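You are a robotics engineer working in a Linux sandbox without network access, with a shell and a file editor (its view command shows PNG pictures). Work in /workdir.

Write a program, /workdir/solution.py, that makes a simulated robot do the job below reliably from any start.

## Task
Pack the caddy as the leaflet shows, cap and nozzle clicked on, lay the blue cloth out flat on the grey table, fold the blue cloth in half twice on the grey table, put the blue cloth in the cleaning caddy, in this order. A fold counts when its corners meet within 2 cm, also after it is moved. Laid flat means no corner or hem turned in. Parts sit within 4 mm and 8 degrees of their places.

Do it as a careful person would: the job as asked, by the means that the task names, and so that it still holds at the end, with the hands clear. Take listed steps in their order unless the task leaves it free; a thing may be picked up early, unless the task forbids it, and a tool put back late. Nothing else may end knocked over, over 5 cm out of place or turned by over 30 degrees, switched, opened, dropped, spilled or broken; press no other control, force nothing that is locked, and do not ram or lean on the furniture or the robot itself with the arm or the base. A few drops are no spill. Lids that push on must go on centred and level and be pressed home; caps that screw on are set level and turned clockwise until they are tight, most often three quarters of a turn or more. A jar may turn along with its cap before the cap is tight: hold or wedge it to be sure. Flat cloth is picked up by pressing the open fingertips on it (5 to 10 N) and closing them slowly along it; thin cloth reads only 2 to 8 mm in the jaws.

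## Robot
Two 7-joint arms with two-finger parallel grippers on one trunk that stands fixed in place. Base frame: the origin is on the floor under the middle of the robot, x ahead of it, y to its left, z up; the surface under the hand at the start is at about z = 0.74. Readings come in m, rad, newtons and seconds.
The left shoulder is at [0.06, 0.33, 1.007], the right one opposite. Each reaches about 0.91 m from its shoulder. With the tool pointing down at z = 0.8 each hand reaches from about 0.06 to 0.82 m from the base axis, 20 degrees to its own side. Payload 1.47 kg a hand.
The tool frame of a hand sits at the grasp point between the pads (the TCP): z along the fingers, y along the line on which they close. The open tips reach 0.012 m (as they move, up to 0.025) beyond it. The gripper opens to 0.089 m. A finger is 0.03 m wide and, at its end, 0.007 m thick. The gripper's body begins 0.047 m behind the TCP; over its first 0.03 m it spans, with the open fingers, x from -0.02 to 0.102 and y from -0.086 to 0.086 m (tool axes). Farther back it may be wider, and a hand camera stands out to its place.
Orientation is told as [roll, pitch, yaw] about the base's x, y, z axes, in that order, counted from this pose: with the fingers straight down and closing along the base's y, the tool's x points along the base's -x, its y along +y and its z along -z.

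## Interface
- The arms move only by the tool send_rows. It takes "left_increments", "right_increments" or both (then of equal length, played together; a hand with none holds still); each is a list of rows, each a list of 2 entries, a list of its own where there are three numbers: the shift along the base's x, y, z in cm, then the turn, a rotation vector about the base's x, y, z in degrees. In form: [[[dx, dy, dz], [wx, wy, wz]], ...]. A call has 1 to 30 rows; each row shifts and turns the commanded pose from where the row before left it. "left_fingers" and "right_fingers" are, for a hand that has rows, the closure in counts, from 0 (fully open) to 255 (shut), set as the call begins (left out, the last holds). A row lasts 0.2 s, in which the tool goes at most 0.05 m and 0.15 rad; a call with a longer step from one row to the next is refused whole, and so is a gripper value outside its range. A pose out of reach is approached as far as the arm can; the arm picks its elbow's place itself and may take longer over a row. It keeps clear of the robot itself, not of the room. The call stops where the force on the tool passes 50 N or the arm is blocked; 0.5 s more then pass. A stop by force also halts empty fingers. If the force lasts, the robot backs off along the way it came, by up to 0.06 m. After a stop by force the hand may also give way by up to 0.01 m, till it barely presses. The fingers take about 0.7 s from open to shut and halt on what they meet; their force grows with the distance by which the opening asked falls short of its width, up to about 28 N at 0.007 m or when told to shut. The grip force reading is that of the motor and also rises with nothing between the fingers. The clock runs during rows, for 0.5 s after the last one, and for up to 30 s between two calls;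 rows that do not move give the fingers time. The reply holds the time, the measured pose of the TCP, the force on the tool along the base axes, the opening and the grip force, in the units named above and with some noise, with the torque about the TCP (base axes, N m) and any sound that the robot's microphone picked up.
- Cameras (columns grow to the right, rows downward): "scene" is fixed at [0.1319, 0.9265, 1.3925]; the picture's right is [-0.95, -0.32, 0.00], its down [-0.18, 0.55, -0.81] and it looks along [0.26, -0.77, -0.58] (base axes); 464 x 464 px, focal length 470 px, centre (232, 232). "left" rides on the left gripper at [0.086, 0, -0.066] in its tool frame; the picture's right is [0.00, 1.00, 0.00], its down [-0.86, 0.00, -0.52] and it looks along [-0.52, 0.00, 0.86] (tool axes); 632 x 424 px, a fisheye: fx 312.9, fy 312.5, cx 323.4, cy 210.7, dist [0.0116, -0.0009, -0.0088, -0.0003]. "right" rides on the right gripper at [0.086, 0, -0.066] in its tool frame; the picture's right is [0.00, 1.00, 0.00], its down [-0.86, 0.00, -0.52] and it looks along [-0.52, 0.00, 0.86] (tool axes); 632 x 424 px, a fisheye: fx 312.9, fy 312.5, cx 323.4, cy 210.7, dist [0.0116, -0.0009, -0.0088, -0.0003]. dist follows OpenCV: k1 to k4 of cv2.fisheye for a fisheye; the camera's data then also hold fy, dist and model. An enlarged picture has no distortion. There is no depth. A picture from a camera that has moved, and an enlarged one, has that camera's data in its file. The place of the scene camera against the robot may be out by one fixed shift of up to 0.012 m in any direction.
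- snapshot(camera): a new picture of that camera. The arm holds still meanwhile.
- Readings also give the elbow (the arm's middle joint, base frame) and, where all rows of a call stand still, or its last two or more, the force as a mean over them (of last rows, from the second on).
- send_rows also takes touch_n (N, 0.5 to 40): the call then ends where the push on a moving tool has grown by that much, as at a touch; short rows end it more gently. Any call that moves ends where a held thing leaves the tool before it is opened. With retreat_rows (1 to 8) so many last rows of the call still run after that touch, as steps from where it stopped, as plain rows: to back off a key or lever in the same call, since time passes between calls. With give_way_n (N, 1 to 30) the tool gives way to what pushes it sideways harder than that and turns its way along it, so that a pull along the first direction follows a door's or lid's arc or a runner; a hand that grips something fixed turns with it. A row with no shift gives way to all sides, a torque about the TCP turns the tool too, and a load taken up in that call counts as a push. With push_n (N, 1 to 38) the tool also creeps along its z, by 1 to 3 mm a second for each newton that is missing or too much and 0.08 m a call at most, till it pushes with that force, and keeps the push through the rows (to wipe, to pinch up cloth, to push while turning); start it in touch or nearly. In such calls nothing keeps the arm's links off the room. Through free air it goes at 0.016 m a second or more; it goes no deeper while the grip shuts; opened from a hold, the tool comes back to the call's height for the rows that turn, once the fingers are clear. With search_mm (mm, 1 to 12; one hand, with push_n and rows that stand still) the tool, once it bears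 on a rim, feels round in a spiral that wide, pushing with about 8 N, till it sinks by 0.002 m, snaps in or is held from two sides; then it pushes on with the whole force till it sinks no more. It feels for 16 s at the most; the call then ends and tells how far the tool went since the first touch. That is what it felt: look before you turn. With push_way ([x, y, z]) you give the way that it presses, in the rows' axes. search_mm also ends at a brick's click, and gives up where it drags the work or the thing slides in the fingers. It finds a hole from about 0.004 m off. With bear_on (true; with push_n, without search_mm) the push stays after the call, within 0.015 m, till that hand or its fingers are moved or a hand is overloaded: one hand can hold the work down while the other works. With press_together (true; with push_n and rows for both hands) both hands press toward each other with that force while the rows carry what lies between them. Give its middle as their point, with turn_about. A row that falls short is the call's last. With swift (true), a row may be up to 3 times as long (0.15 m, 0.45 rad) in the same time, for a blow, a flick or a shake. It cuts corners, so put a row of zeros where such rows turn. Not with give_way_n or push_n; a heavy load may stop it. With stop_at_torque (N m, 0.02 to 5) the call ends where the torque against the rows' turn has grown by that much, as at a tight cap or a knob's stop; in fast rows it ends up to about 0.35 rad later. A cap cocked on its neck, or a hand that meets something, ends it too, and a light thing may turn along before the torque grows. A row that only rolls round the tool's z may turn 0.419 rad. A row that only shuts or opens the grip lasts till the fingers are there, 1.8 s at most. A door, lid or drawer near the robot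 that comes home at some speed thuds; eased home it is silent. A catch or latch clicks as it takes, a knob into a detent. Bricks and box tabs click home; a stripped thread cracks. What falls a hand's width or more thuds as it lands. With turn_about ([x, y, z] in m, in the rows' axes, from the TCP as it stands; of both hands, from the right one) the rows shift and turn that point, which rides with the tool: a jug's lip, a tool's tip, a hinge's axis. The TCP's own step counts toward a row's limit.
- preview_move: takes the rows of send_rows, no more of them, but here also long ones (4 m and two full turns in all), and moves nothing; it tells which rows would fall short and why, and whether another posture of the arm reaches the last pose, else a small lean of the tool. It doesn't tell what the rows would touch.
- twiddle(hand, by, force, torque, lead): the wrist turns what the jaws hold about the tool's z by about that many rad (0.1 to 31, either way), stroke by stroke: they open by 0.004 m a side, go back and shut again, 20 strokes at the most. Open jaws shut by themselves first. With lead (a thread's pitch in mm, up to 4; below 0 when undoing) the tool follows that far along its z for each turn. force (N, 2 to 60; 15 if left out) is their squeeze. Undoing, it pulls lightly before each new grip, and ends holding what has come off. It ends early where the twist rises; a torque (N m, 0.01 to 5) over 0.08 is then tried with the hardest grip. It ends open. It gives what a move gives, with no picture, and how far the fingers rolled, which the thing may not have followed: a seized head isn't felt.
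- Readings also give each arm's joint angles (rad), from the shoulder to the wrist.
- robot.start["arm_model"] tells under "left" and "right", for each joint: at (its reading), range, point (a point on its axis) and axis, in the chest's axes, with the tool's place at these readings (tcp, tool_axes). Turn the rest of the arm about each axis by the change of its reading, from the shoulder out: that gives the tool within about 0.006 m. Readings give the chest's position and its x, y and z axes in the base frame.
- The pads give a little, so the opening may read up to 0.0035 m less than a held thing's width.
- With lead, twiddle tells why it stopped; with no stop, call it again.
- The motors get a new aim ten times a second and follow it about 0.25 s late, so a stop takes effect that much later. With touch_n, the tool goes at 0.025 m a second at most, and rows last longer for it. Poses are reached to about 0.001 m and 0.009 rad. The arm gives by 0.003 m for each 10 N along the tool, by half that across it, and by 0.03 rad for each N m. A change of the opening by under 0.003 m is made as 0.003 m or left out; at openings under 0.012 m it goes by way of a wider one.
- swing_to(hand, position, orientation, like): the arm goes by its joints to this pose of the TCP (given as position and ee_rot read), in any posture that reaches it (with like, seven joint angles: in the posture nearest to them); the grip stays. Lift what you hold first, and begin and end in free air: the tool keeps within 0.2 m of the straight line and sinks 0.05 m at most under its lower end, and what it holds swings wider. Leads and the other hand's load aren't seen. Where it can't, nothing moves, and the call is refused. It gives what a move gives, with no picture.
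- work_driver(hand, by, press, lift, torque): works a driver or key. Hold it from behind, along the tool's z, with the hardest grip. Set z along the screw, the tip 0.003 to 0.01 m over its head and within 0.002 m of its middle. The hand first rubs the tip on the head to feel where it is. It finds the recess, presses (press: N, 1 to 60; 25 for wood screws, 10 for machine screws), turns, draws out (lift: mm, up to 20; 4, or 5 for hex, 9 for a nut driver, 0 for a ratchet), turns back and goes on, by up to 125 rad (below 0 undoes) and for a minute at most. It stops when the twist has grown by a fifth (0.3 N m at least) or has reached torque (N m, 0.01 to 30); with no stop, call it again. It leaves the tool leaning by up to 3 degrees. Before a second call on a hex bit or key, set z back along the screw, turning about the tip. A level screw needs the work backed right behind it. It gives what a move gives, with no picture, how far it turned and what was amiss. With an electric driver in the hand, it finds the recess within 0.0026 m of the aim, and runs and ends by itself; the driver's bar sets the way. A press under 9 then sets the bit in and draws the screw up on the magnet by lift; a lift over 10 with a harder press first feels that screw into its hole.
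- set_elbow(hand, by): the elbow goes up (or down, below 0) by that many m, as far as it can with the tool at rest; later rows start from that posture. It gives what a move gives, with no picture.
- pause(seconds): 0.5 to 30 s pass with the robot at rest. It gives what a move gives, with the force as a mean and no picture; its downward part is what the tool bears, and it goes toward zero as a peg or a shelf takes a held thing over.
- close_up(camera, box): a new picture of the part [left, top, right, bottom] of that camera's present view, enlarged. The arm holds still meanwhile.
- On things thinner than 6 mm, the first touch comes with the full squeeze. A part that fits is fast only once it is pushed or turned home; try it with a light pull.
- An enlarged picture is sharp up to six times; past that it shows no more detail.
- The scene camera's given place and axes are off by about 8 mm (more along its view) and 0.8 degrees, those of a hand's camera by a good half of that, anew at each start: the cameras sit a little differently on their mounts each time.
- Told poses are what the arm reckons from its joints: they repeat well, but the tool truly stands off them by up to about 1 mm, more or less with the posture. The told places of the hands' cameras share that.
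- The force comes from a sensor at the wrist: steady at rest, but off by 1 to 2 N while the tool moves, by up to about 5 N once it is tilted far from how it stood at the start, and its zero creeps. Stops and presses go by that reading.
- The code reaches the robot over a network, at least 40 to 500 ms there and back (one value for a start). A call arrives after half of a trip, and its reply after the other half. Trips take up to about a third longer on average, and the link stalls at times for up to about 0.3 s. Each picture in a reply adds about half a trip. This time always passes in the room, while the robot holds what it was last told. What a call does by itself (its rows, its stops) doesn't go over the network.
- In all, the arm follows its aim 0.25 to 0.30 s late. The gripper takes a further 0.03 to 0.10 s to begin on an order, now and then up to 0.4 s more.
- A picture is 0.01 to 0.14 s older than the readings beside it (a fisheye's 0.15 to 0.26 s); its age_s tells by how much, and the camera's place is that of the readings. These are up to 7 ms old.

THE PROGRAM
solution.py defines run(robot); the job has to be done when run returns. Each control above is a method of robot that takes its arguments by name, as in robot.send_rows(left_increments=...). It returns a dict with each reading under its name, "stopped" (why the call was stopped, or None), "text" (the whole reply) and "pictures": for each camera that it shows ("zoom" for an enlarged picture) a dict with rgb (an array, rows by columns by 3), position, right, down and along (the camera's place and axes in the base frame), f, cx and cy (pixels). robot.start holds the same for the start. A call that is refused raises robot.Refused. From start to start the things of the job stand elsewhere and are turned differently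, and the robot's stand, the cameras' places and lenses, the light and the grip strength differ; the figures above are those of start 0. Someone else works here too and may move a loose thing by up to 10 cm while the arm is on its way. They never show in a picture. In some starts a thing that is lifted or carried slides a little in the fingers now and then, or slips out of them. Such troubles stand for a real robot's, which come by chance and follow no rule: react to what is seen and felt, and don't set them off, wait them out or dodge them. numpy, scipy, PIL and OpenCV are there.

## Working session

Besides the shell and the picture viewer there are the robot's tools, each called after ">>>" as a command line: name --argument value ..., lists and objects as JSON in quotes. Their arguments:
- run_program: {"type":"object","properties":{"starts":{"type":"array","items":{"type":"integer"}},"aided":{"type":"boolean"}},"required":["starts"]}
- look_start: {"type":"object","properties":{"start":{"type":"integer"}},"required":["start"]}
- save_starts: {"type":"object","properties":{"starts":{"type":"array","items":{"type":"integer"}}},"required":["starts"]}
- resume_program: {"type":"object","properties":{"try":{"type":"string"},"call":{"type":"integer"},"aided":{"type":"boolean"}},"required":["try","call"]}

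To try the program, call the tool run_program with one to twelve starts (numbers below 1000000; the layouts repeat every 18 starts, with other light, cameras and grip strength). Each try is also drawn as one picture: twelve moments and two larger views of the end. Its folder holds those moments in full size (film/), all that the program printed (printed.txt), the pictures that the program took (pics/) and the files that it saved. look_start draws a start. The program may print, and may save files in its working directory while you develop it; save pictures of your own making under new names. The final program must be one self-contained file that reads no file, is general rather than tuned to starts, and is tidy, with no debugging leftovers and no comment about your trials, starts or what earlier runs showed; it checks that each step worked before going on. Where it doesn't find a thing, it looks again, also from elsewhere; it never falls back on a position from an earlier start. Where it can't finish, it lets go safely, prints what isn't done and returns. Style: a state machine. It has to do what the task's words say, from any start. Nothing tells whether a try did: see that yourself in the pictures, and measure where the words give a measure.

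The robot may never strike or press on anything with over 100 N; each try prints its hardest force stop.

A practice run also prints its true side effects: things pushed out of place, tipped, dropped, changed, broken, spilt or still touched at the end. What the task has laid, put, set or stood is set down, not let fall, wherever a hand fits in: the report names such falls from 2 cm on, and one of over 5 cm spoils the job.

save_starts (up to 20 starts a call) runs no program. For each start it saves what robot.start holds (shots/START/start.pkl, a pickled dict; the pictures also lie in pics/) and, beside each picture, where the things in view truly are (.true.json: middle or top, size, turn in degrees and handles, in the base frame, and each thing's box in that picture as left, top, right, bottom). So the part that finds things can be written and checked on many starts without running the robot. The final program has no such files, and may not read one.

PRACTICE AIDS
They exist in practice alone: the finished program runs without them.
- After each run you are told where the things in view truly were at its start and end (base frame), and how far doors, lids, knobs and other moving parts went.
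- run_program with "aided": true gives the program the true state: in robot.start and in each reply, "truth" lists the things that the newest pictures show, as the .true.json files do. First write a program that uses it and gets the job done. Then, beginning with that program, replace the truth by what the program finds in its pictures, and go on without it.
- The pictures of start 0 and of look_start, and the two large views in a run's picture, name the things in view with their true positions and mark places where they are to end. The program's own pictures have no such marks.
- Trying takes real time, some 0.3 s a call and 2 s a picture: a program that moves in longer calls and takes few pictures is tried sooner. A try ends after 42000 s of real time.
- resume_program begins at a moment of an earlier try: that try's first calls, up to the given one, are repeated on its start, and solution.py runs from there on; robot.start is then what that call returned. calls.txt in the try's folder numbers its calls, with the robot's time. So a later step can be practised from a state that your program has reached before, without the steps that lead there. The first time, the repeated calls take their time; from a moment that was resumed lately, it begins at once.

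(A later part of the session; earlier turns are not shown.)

View /workdir/v/a.png

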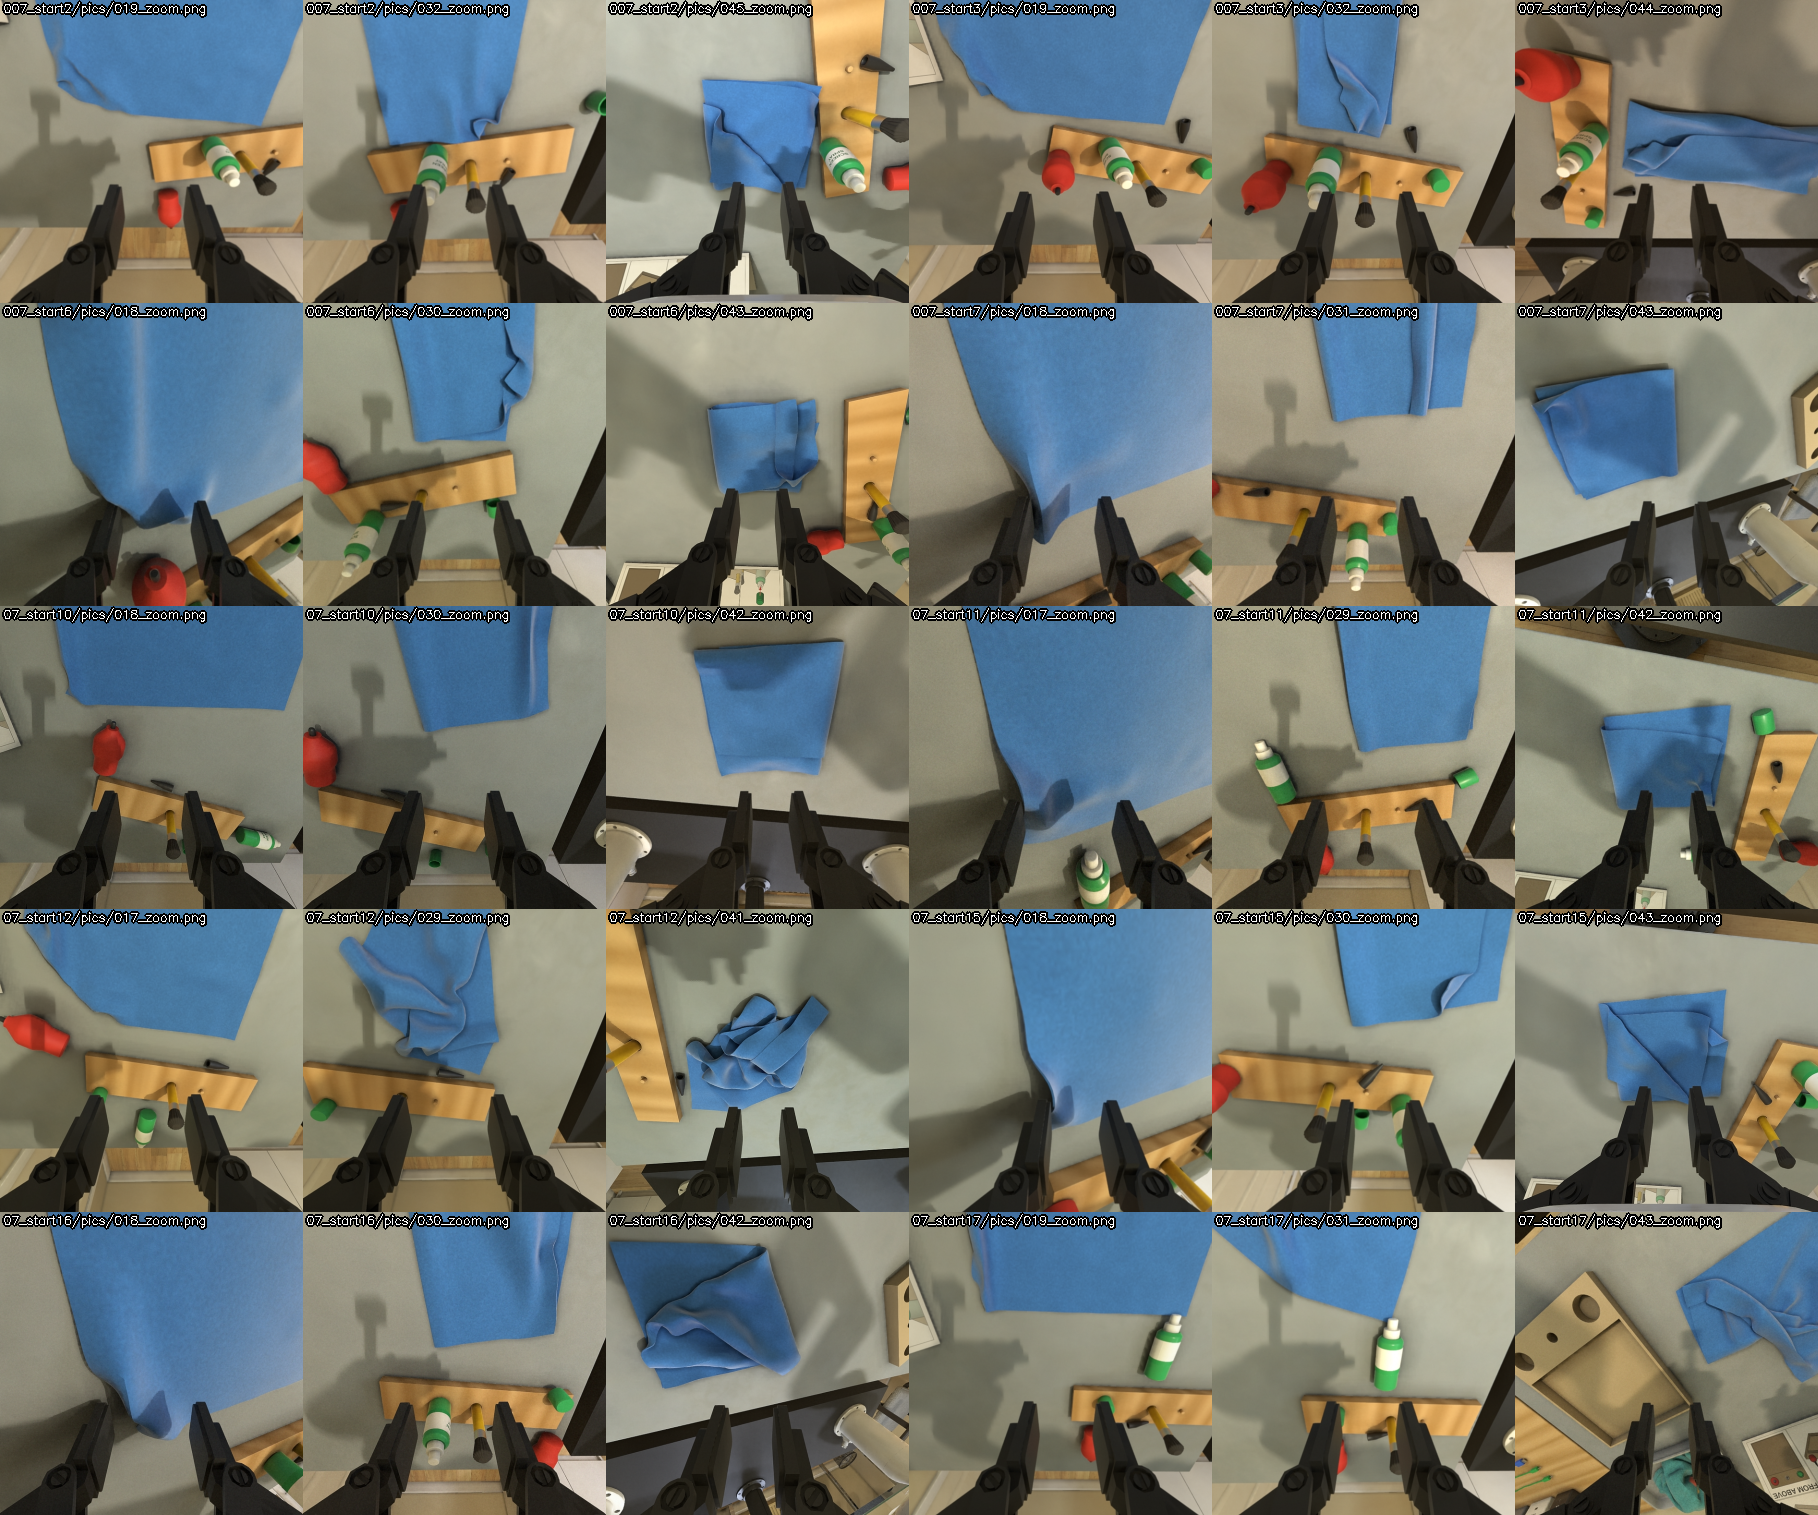

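```bash
cd /workdir; ls; cat src/a_base.py
```

```text
__pycache__
exp
mk.sh
mkx.sh
mont.py
pics
runs
shots
solution.py
src
start0
tab.py
v
import cv2
import numpy as np
from scipy.optimize import least_squares
from scipy.spatial.transform import Rotation

HANDS = ("left", "right")
UP = np.array([0.0, 0.0, 1.0])
TOOL_DOWN = np.diag([-1.0, 1.0, -1.0])
FULL_GAP = 0.0887


# ---------------------------------------------------------------- geometry

def unit(v):
    v = np.asarray(v, float)
    return v / max(np.linalg.norm(v), 1e-12)


def turn(rotvec):
    return cv2.Rodrigues(np.asarray(rotvec, float))[0]


def rotvec(matrix):
    return Rotation.from_matrix(matrix).as_rotvec()


def angle(a, b):
    return float(np.arccos(np.clip(unit(a) @ unit(b), -1.0, 1.0)))


def heading(azimuth):
    return np.array([np.cos(azimuth), np.sin(azimuth), 0.0])


def azimuth_of(v):
    return float(np.arctan2(v[1], v[0]))


def at_height(point, z):
    return np.array([point[0], point[1], z])


def tool_axes(camera_side, lean=0.0):
    """Fingers down with the camera towards that azimuth; a positive lean lifts the camera."""
    x = heading(camera_side)
    return np.column_stack([x, np.cross(-UP, x), -UP]) @ turn([0.0, lean, 0.0])


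def other(hand):
    return "left" if hand == "right" else "right"


# ---------------------------------------------------------------- the arms

class Arm:
    """Kinematics of one arm, from the model that the robot hands out."""

    def __init__(self, start, hand):
        model = start["arm_model"][hand]
        chest, axes = np.array(start["chest position"]), np.array(start["chest axes"])
        self.zero = np.array(model["at"])
        self.limits = np.array(model["range"])
        self.points = np.array(model["point"]) @ axes + chest
        self.axes = np.array([unit(a) for a in np.array(model["axis"]) @ axes])
        self.tcp = np.array(model["tcp"]) @ axes + chest
        self.tool = Rotation.from_matrix((np.array(model["tool_axes"]) @ axes).T).as_matrix()
        self.shoulder = self.points[0]

    def forward(self, q):
        R, t = np.eye(3), np.zeros(3)
        points, axes = np.empty((7, 3)), np.empty((7, 3))
        for i in range(7):
            points[i], axes[i] = R @ self.points[i] + t, R @ self.axes[i]
            R = R @ turn(self.axes[i] * (q[i] - self.zero[i]))
            t = points[i] - R @ self.points[i]
        return R @ self.tcp + t, R @ self.tool, points, axes

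    def solve(self, p, R, seed):
        """Joint angles for a pose, with the elbow kept up; None where it is out of reach."""
        q = np.array(seed, float)
        for _ in range(40):
            tcp, tool, points, axes = self.forward(q)
            error = np.r_[p - tcp, 0.25 * cv2.Rodrigues(R @ tool.T)[0].ravel(), -0.02 * q[2]]
            if np.abs(error[:6]).max() < 3e-4:
                q[6] = (q[6] + np.pi) % (2 * np.pi) - np.pi
                return q
            J = np.vstack([np.cross(axes, tcp - points).T, 0.25 * axes.T, 0.02 * np.eye(7)[2]])
            step = np.linalg.solve(J.T @ J + 2e-4 * np.eye(7), J.T @ error)
            q += step * min(1.0, 0.5 / max(np.abs(step).max(), 1e-9))
            q[:6] = np.clip(q[:6], self.limits[:6, 0] + 0.1, self.limits[:6, 1] - 0.1)
            q[3] = max(q[3], 0.25)
        return None

    def posture(self, p, R):
        """The plain elbow-up posture for a pose."""
        bearing = azimuth_of(p - 0.25 * R[:, 2] - self.shoulder)
        seed = np.array([bearing * np.sign(self.axes[0, 2]), 0.0, 0.0, 1.9, 0.0, 1.2, 0.0])
        _, tool, _, axes = self.forward(seed)
        tilt = np.cross(tool[:, 2], R[:, 2])
        upright = turn(-unit(tilt) * angle(tool[:, 2], R[:, 2])) @ R
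        seed[6] = rotvec(upright @ tool.T) @ axes[6]
        return self.solve(np.asarray(p, float), R, seed)

    def ease(self, p, R):
        """Room left in the tightest joint (rad) at that pose; below zero where it can't be held."""
        q = self.posture(p, R)
        if q is None:
            return -1.0
        return float(np.minimum(q - self.limits[:, 0], self.limits[:, 1] - q).min())


class Body:
    """Moves the two arms and keeps the newest readings."""

    STEP, TURN = 0.048, 0.145

    def __init__(self, robot):
        self.robot = robot
        self.reading = robot.start
        self.arms = {hand: Arm(robot.start, hand) for hand in HANDS}
        self.aim = {hand: self.pose(hand) for hand in HANDS}

    def call(self, name, **arguments):
        reply = getattr(self.robot, name)(**arguments)
        if "left_position" in reply:
            self.reading = reply
        return reply

    def pose(self, hand):
        R = Rotation.from_euler("xyz", self.reading[hand + "_ee_rot"]).as_matrix() @ TOOL_DOWN
        return np.array(self.reading[hand + "_position"]), R

    def joints(self, hand):
        return np.array(self.reading[hand + "_joint angles"])

    def gap(self, hand):
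        return self.reading[hand + "_finger_gap"]

    def force(self, hand):
        return np.array(self.reading[hand + "_force"])

    def follow(self, paths, gaps=None, **options):
        """Plays lists of poses, a row each; gaps sets the jaws' openings as it begins."""
        count = max(len(path) for path in paths.values())
        rows = {}
        for hand, path in paths.items():
            poses = [self.aim[hand]] + list(path) + [path[-1]] * (count - len(path))
            rows[hand] = [[(100 * (b[0] - a[0])).tolist(), np.degrees(rotvec(b[1] @ a[1].T)).tolist()]
                          for a, b in zip(poses, poses[1:])]
        for first in range(0, count, 30):
            arguments = {hand + "_increments": rows[hand][first:first + 30] for hand in rows}
            for hand, gap in (gaps or {}).items():
                arguments[hand + "_fingers"] = int(np.clip(round(255 * (1 - gap / FULL_GAP)), 0, 255))
            reply = self.call("send_rows", **arguments, **options)
            if reply["stopped"]:
                break
        for hand, path in paths.items():
            self.aim[hand] = self.pose(hand) if reply["stopped"] or "push_n" in options else path[-1]
        return reply

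    def line(self, start, end, count):
        swing = rotvec(end[1] @ start[1].T)
        return [(start[0] + s * (end[0] - start[0]), turn(s * swing) @ start[1])
                for s in np.arange(1, count + 1) / count]

    def rows_needed(self, start, end, step):
        return max(1, int(np.ceil(max(np.linalg.norm(end[0] - start[0]) / step,
                                      np.linalg.norm(rotvec(end[1] @ start[1].T)) / self.TURN))))

    def through(self, routes, step=STEP):
        """Rows along straight legs through the given poses, the hands keeping pace leg by leg."""
        paths = {hand: [] for hand in routes}
        last = {hand: self.aim[hand] for hand in routes}
        for leg in range(max(len(route) for route in routes.values())):
            ends = {hand: route[min(leg, len(route) - 1)] for hand, route in routes.items()}
            ends = {hand: (np.asarray(p, float), last[hand][1] if R is None else R) for hand, (p, R) in ends.items()}
            count = max(self.rows_needed(last[hand], ends[hand], step) for hand in routes)
            for hand in routes:
                paths[hand] += self.line(last[hand], ends[hand], count)
            last = ends
        return paths

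    def move(self, hand, p, R=None, gap=None, step=STEP, **options):
        return self.follow(self.through({hand: [(p, R)]}, step), None if gap is None else {hand: gap}, **options)

    def still(self, hands, rows, gaps=None, **options):
        return self.follow({hand: [self.aim[hand]] * rows for hand in hands}, gaps, **options)

    def way_round(self, hand, p, R, pieces=4):
        """Orientations on the way to a pose that keep the wrist off its stops."""
        arm, now = self.arms[hand], self.joints(hand)
        goal = arm.posture(p, R)
        if goal is None:
            return [pose[1] for pose in self.line(self.aim[hand], (p, R), pieces)]
        return [arm.forward(now + s * (goal - now))[1] for s in np.arange(1, pieces) / pieces] + [R]

    def crossing(self, hand, p, R):
        p, start = np.asarray(p, float), self.aim[hand][0]
        turns = self.way_round(hand, p, R)
        return [(start + (i + 1) / len(turns) * (p - start), way) for i, way in enumerate(turns)]

    def swing(self, hand, p, R):
        goal = self.arms[hand].posture(p, R)
        orientation = Rotation.from_matrix(R @ TOOL_DOWN).as_euler("xyz")
        self.call("swing_to", hand=hand, position=[float(v) for v in p], orientation=orientation.tolist(),
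                  like=goal.tolist())
        self.aim[hand] = self.pose(hand)
```

```bash
cd /workdir; cat src/dev.py; cat mkx.sh; cat exp/e3.py; cat src/camx.py; cat mont.py; cat tab.py
```

```text
# ---- dev helpers
import time, pickle, traceback
np.set_printoptions(precision=4,suppress=True,linewidth=220)
_LOG=open('log.txt','w'); _T0=time.time(); _N=[0]; _CALLS=[]; _LAST=[None]
def say(*a):
    print(*a,file=_LOG); _LOG.flush()
_call=Body.call
def _logged(self,name,**k):
    r=_call(self,name,**k); _N[0]+=1; _LAST[0]=r
    _CALLS.append((_N[0],name,k,{a:b for a,b in r.items() if a not in('pictures',)},dict(self.aim)))
    if r.get('stopped'): say('   #%d %s STOP %s'%(_N[0],name,r['stopped'][:110]))
    extra=[l for l in r['text'].split('\n') if not l.startswith(('left_','right_','chest','time_s','left joints','right joints','taken')) and 'of its own' not in l and l[:40]!=(r.get('stopped') or '')[:40] and l.strip()]
    if extra: say('   #%d %s TEXT %s'%(_N[0],name,' | '.join(extra)[:300]))
    return r
Body.call=_logged
def show(b,tag,hands=HANDS):
    r=b.reading
    say('#%d t=%.1f real=%.0f %s'%(_N[0],r['time_s'],time.time()-_T0,tag),*['| %s %s F%s gap %.4f gf %.0f'%(h[0],r[h+'_position'],r[h+'_force'],r[h+'_finger_gap'],r[h+'_grip_force']) for h in hands])
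def truth(name,r=None):
    for t in (r or _LAST[0]).get('truth',[]):
        if t['name']==name and 'centre' in t: return t
def dump(): pickle.dump(_CALLS,open('calls.pkl','wb'))
def layout(robot):
    c=truth('blue cloth',robot.start)['centre']
    C=[[0.446,-0.007],[0.441,0.025],[0.444,-0.023],[0.359,-0.024],[0.41,0.029],[0.45,0.09],[0.413,-0.066],[0.484,-0.026],[0.444,-0.012],[0.418,0.067],[0.441,0.042],[0.369,-0.01],[0.493,-0.031],[0.392,-0.056],[0.391,0.142],[0.462,0.008],[0.454,-0.088],[0.444,-0.077]]
    return int(np.argmin(np.linalg.norm(np.array(C)-c[:2],axis=1)))
def run(robot):
    try: experiment(robot)
    except Exception: say(traceback.format_exc()); print(traceback.format_exc()[-300:])
    dump()
#!/bin/bash
cd /workdir; cat src/a_base.py "${@:1:$#-1}" src/dev.py "${@: -1}" > solution.py; python3 -m py_compile solution.py
EDGE={0:(-80,-20),2:(-70,-5),3:(-60,-20),6:(-55,-10),7:(-78,-15),9:(-92,-22),10:(-105,-5),11:(-50,0),12:(-55,5),15:(-92,-25),16:(-60,5),17:(-75,-5)}
YC={0:-.08,2:.02,3:-.04,6:-.02,7:-.04,9:-.03,10:-.1,11:-.06,12:-.02,15:-.04,16:-.02,17:-.1}
# gap, outer finger offset outside the edge, prepress, lay lean, fold2 hands
VAR={0:(.05,.005,1,0,1),2:(.04,.005,1,0,2),3:(.04,-.009,1,0,1),6:(.05,.005,0,25,2),7:(.04,.005,0,25,1),9:(.03,-.009,1,25,2),10:(.04,.012,1,0,1),11:(.06,.02,1,25,2),12:(.05,-.009,0,0,1),15:(.03,.004,1,25,2),16:(.05,.012,1,25,1),17:(.035,-.009,0,0,2)}
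def experiment(robot):
    b=Body(robot); s=layout(robot); gap,off,pre,lean,hands2=VAR[s]; say('layout',s,VAR[s]); lean=np.radians(lean)
    def corners(tag):
        t=truth('blue cloth'); say('   ',tag,t['own_corners'],'open',t['lies_open'],'top',t['top_z']); return np.array(t['own_corners'])
    def pics(*names):
        for n in names:
            if n=='scene': b.call('snapshot',camera='scene')
            else: b.call('close_up',camera=n,box=[130,10,510,390])
    def pinch(hs,z=0.7675):
        b.follow(b.through({h:[(at_height(b.aim[h][0],z+.008),None)] for h in hs},0.03))
        show(b,'above',hs)
        if pre:
            b.follow(b.through({h:[(at_height(b.aim[h][0],z),None)]*3 for h in hs}),push_n=7); show(b,'pressed',hs)
        else:
            b.follow(b.through({h:[(at_height(b.aim[h][0],z-.003),None)] for h in hs})); show(b,'down',hs)
        b.still(hs,2,{h:0 for h in hs},push_n=7); show(b,'shut',hs)
    for h,y in(('left',.17),('right',-.22)): b.swing(h,np.array([.42,y,1.0]),tool_axes(0))
    show(b,'swung'); say(b.joints('left'),b.joints('right'))
    C=np.array(truth('blue cloth',robot.start)['own_corners']); a3,a2=np.radians(EDGE[s])
    inn=gap/2-off
    P={'left':C[3]+.018*heading(a3)+inn*heading(a3-np.pi/2),'right':C[2]+.018*heading(a2)+inn*heading(a2+np.pi/2)}
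    R={'left':tool_axes(a3),'right':tool_axes(a2)}
    b.follow(b.through({h:b.crossing(h,at_height(P[h],.85),R[h]) for h in HANDS}),{h:gap for h in HANDS})
    pinch(HANDS)
    yc=YC[s]; IN={'left':tool_axes(-np.pi/2),'right':tool_axes(np.pi/2)}; SG={'left':1,'right':-1}
    b.follow(b.through({h:[(b.aim[h][0]+[0,0,.05],None),([.36,yc+SG[h]*.135,1.12],IN[h])] for h in HANDS}),{h:0 for h in HANDS}); show(b,'lifted')
    b.follow(b.through({h:[([.36,yc+SG[h]*.175,1.12],None)] for h in HANDS}),touch_n=2.5); show(b,'stretched')
    pics('scene'); corners('hang')
    if min(b.gap(h) for h in HANDS)<0.0003: return
    w=(b.pose('left')[0][1]-b.pose('right')[0][1])/2-.003
    tilt=lambda h,a:turn([0,a,0])@IN[h]
    xf=.66
    path=[(.25,1.12,0),(.27,1.085,0),(.33,1.045,0),(xf-.03,.785,lean),(xf,.771-.002*(lean>0),lean)]
    b.follow(b.through({h:[([x,yc+SG[h]*w,z],tilt(h,a)) for x,z,a in path] for h in HANDS},0.035)); show(b,'laid'); corners('held')
    b.still(HANDS,1,{h:.025 for h in HANDS}); corners('opened')
    b.follow(b.through({h:[(b.aim[h][0]+[.015,0,.04],None),([.55,yc+SG[h]*.2,.98],IN[h])] for h in HANDS}),{h:gap for h in HANDS}); show(b,'clear')
    pics('scene','left'); C=corners('FLAT')
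    say('sides',[round(float(np.linalg.norm(C[i]-C[(i+1)%4])),3) for i in range(4)])
    # fold 1
    e=unit(at_height(C[2]-C[3],0)); n=np.cross(e,UP)
    P={'left':C[3]+.02*e+inn*n,'right':C[2]-.02*e+inn*n}; R={'left':tool_axes(azimuth_of(e)),'right':tool_axes(azimuth_of(-e))}
    e2=unit(at_height(C[1]-C[0],0)); n2=np.cross(e2,UP); mid=(C[0]+C[1])/2; half=np.linalg.norm(P['left']-P['right'])/2
    Q={'left':mid-half*e2-.012*n2,'right':mid+half*e2-.012*n2}
    b.follow(b.through({h:[(at_height(P[h],.80),R[h])] for h in HANDS})); pinch(HANDS); corners('pinched')
    prof=[(0.01,.785,0),(.4,.885,0),(.5,.895,0),(.6,.885,-lean/2),(.95,.79,-lean),(1,.774-.002*(lean>0),-lean)]
    b.follow(b.through({h:[(at_height(P[h]+t*(Q[h]-P[h]),z),turn([0,a,0])@R[h]) for t,z,a in prof] for h in HANDS},0.03),{h:0 for h in HANDS}); show(b,'folded'); corners('held')
    pics('left')
    b.still(HANDS,1,{h:.025 for h in HANDS}); corners('opened')
    b.follow(b.through({h:[(b.aim[h][0]+[-.01,0,.04],None),([.42,yc+SG[h]*.2,.95],IN[h])] for h in HANDS}),{h:gap for h in HANDS}); show(b,'clear')
    pics('scene','left'); C=corners('FOLD1'); say('miss',C[3]-C[0],C[2]-C[1])
    # fold 2, right end over to the left
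    A=(C[1]+C[2])/2; B=(C[0]+C[3])/2; e=unit(at_height(B-A,0)); n=np.cross(e,UP); W=.168
    if hands2==1:
        hs=('right',); P={'right':A+W/2*n+inn*e}; Q={'right':B+W/2*n-.012*e}; R={'right':tool_axes(azimuth_of(n))}; L={'right':lean}
        b.follow(b.through({'left':[([.45,.38,1.02],None)],'right':b.crossing('right',at_height(P['right'],.81),R['right'])}))
    else:
        hs=HANDS; P={'right':A+.02*n+inn*e,'left':A+(W-.022)*n+inn*e}; Q={'right':B+.02*n-.012*e,'left':B+(W-.022)*n-.012*e}
        R={'left':tool_axes(azimuth_of(n)),'right':tool_axes(azimuth_of(-n))}; L={'left':np.radians(40),'right':0}
        b.follow(b.through({h:b.crossing(h,at_height(P[h],.93)+([.03,.12,0] if h=='left' else [0,0,0]),R[h]) for h in hs})); show(b,'over')
        b.follow(b.through({h:[(at_height(P[h],.82),None)] for h in hs})); say(P)
    pinch(hs,.769); corners('pinched')
    prof=[(0.01,.787,0),(.4,.885,.3),(.5,.895,.5),(.6,.885,.7),(.95,.795,1),(1,.779,1)]
    b.follow(b.through({h:[(at_height(P[h]+t*(Q[h]-P[h]),z),turn(-n*a*L[h])@R[h]) for t,z,a in prof] for h in hs},0.03),{h:0 for h in hs}); show(b,'folded',hs); corners('held'); say(Q)
    pics('scene')
    b.still(hs,1,{h:.025 for h in hs}); corners('opened')
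    b.follow(b.through({h:[(b.aim[h][0]+[0,.01,.04],None),(b.aim[h][0]+[0,.12*(h=='left')-.05,.18],None)] for h in hs})); show(b,'clear')
    pics('scene','right'); C=corners('FOLD2'); say('spread',max(np.linalg.norm(p-q) for p in C for q in C))
import numpy as np, cv2, json
def load(f):
    d=json.load(open(f[:-4]+'.json')); d={k:(np.array(v) if isinstance(v,list) else v) for k,v in d.items()}
    d['rgb']=cv2.imread(f)[:,:,::-1].copy(); return d
def proj(c,P):
    A=np.array([c['right'],c['down'],c['along']]); q=(np.asarray(P,float)-c['position'])@A.T
    if c.get('model')=='fisheye':
        r=np.hypot(q[...,0],q[...,1]); t=np.arctan2(r,q[...,2]); k=c['dist']; td=t*(1+k[0]*t**2+k[1]*t**4+k[2]*t**6+k[3]*t**8)
        s=td/np.maximum(r,1e-9); return np.stack([c['cx']+c['f']*s*q[...,0],c['cy']+c['fy']*s*q[...,1]],-1)
    return np.stack([c['cx']+c['f']*q[...,0]/q[...,2],c['cy']+c['f']*q[...,1]/q[...,2]],-1)
def top(c,x0,x1,y0,y1,z,res):
    X,Y=np.meshgrid(np.arange(x1,x0,-res),np.arange(y1,y0,-res),indexing='ij')
    u=proj(c,np.stack([X,Y,np.full_like(X,z)],-1)).astype(np.float32)
    return cv2.remap(c['rgb'],u[...,0],u[...,1],cv2.INTER_LINEAR)
import sys,cv2,numpy as np
def mont(files,out,cols=3,scale=1.0,labels=None):
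    ims=[cv2.imread(f) if isinstance(f,str) else f for f in files]
    if scale!=1: ims=[cv2.resize(i,None,fx=scale,fy=scale,interpolation=cv2.INTER_AREA if scale<1 else cv2.INTER_CUBIC) for i in ims]
    h=max(i.shape[0] for i in ims); w=max(i.shape[1] for i in ims)
    rows=(len(ims)+cols-1)//cols
    M=np.zeros((rows*h,cols*w,3),np.uint8)
    for k,i in enumerate(ims):
        i=i.copy()
        l=labels[k] if labels else (files[k][-28:] if isinstance(files[k],str) else str(k))
        cv2.putText(i,l,(3,12),cv2.FONT_HERSHEY_SIMPLEX,0.4,(0,0,0),3);cv2.putText(i,l,(3,12),cv2.FONT_HERSHEY_SIMPLEX,0.4,(255,255,255),1)
        M[k//cols*h:k//cols*h+i.shape[0],k%cols*w:k%cols*w+i.shape[1]]=i
    cv2.imwrite(out,M)
if __name__=='__main__':
    mont(sys.argv[4:],sys.argv[1],int(sys.argv[2]),float(sys.argv[3]))
import json,glob,sys
T={}
for s in range(18):
    d={}
    for c in ('scene','left','right'):
        for t in json.load(open(f'shots/{s}/pics/000_{c}.true.json'))['things']:
            k=t['name']+('_top' if 'top' in t else '')
            d[k]=t
    T[s]=d
for n in ['cleaning caddy','parts board','screen spray','air blower','spray cap','blower nozzle','keyboard brush']:
    print(n)
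    for s in T:
        t=T[s].get(n)
        if t: print('  ',s,t['centre'],t['size'],t['yaw'],t['tilt'],t['foot_top_z'])
for s in T:
    t=T[s]['blue cloth']; print(s,t['centre'],t['top_z'],t['lies_open'],T[s]['grey table_top']['top'],T[s]['grey table_top']['yaw'], set(T[s])-set(T[0]))
```

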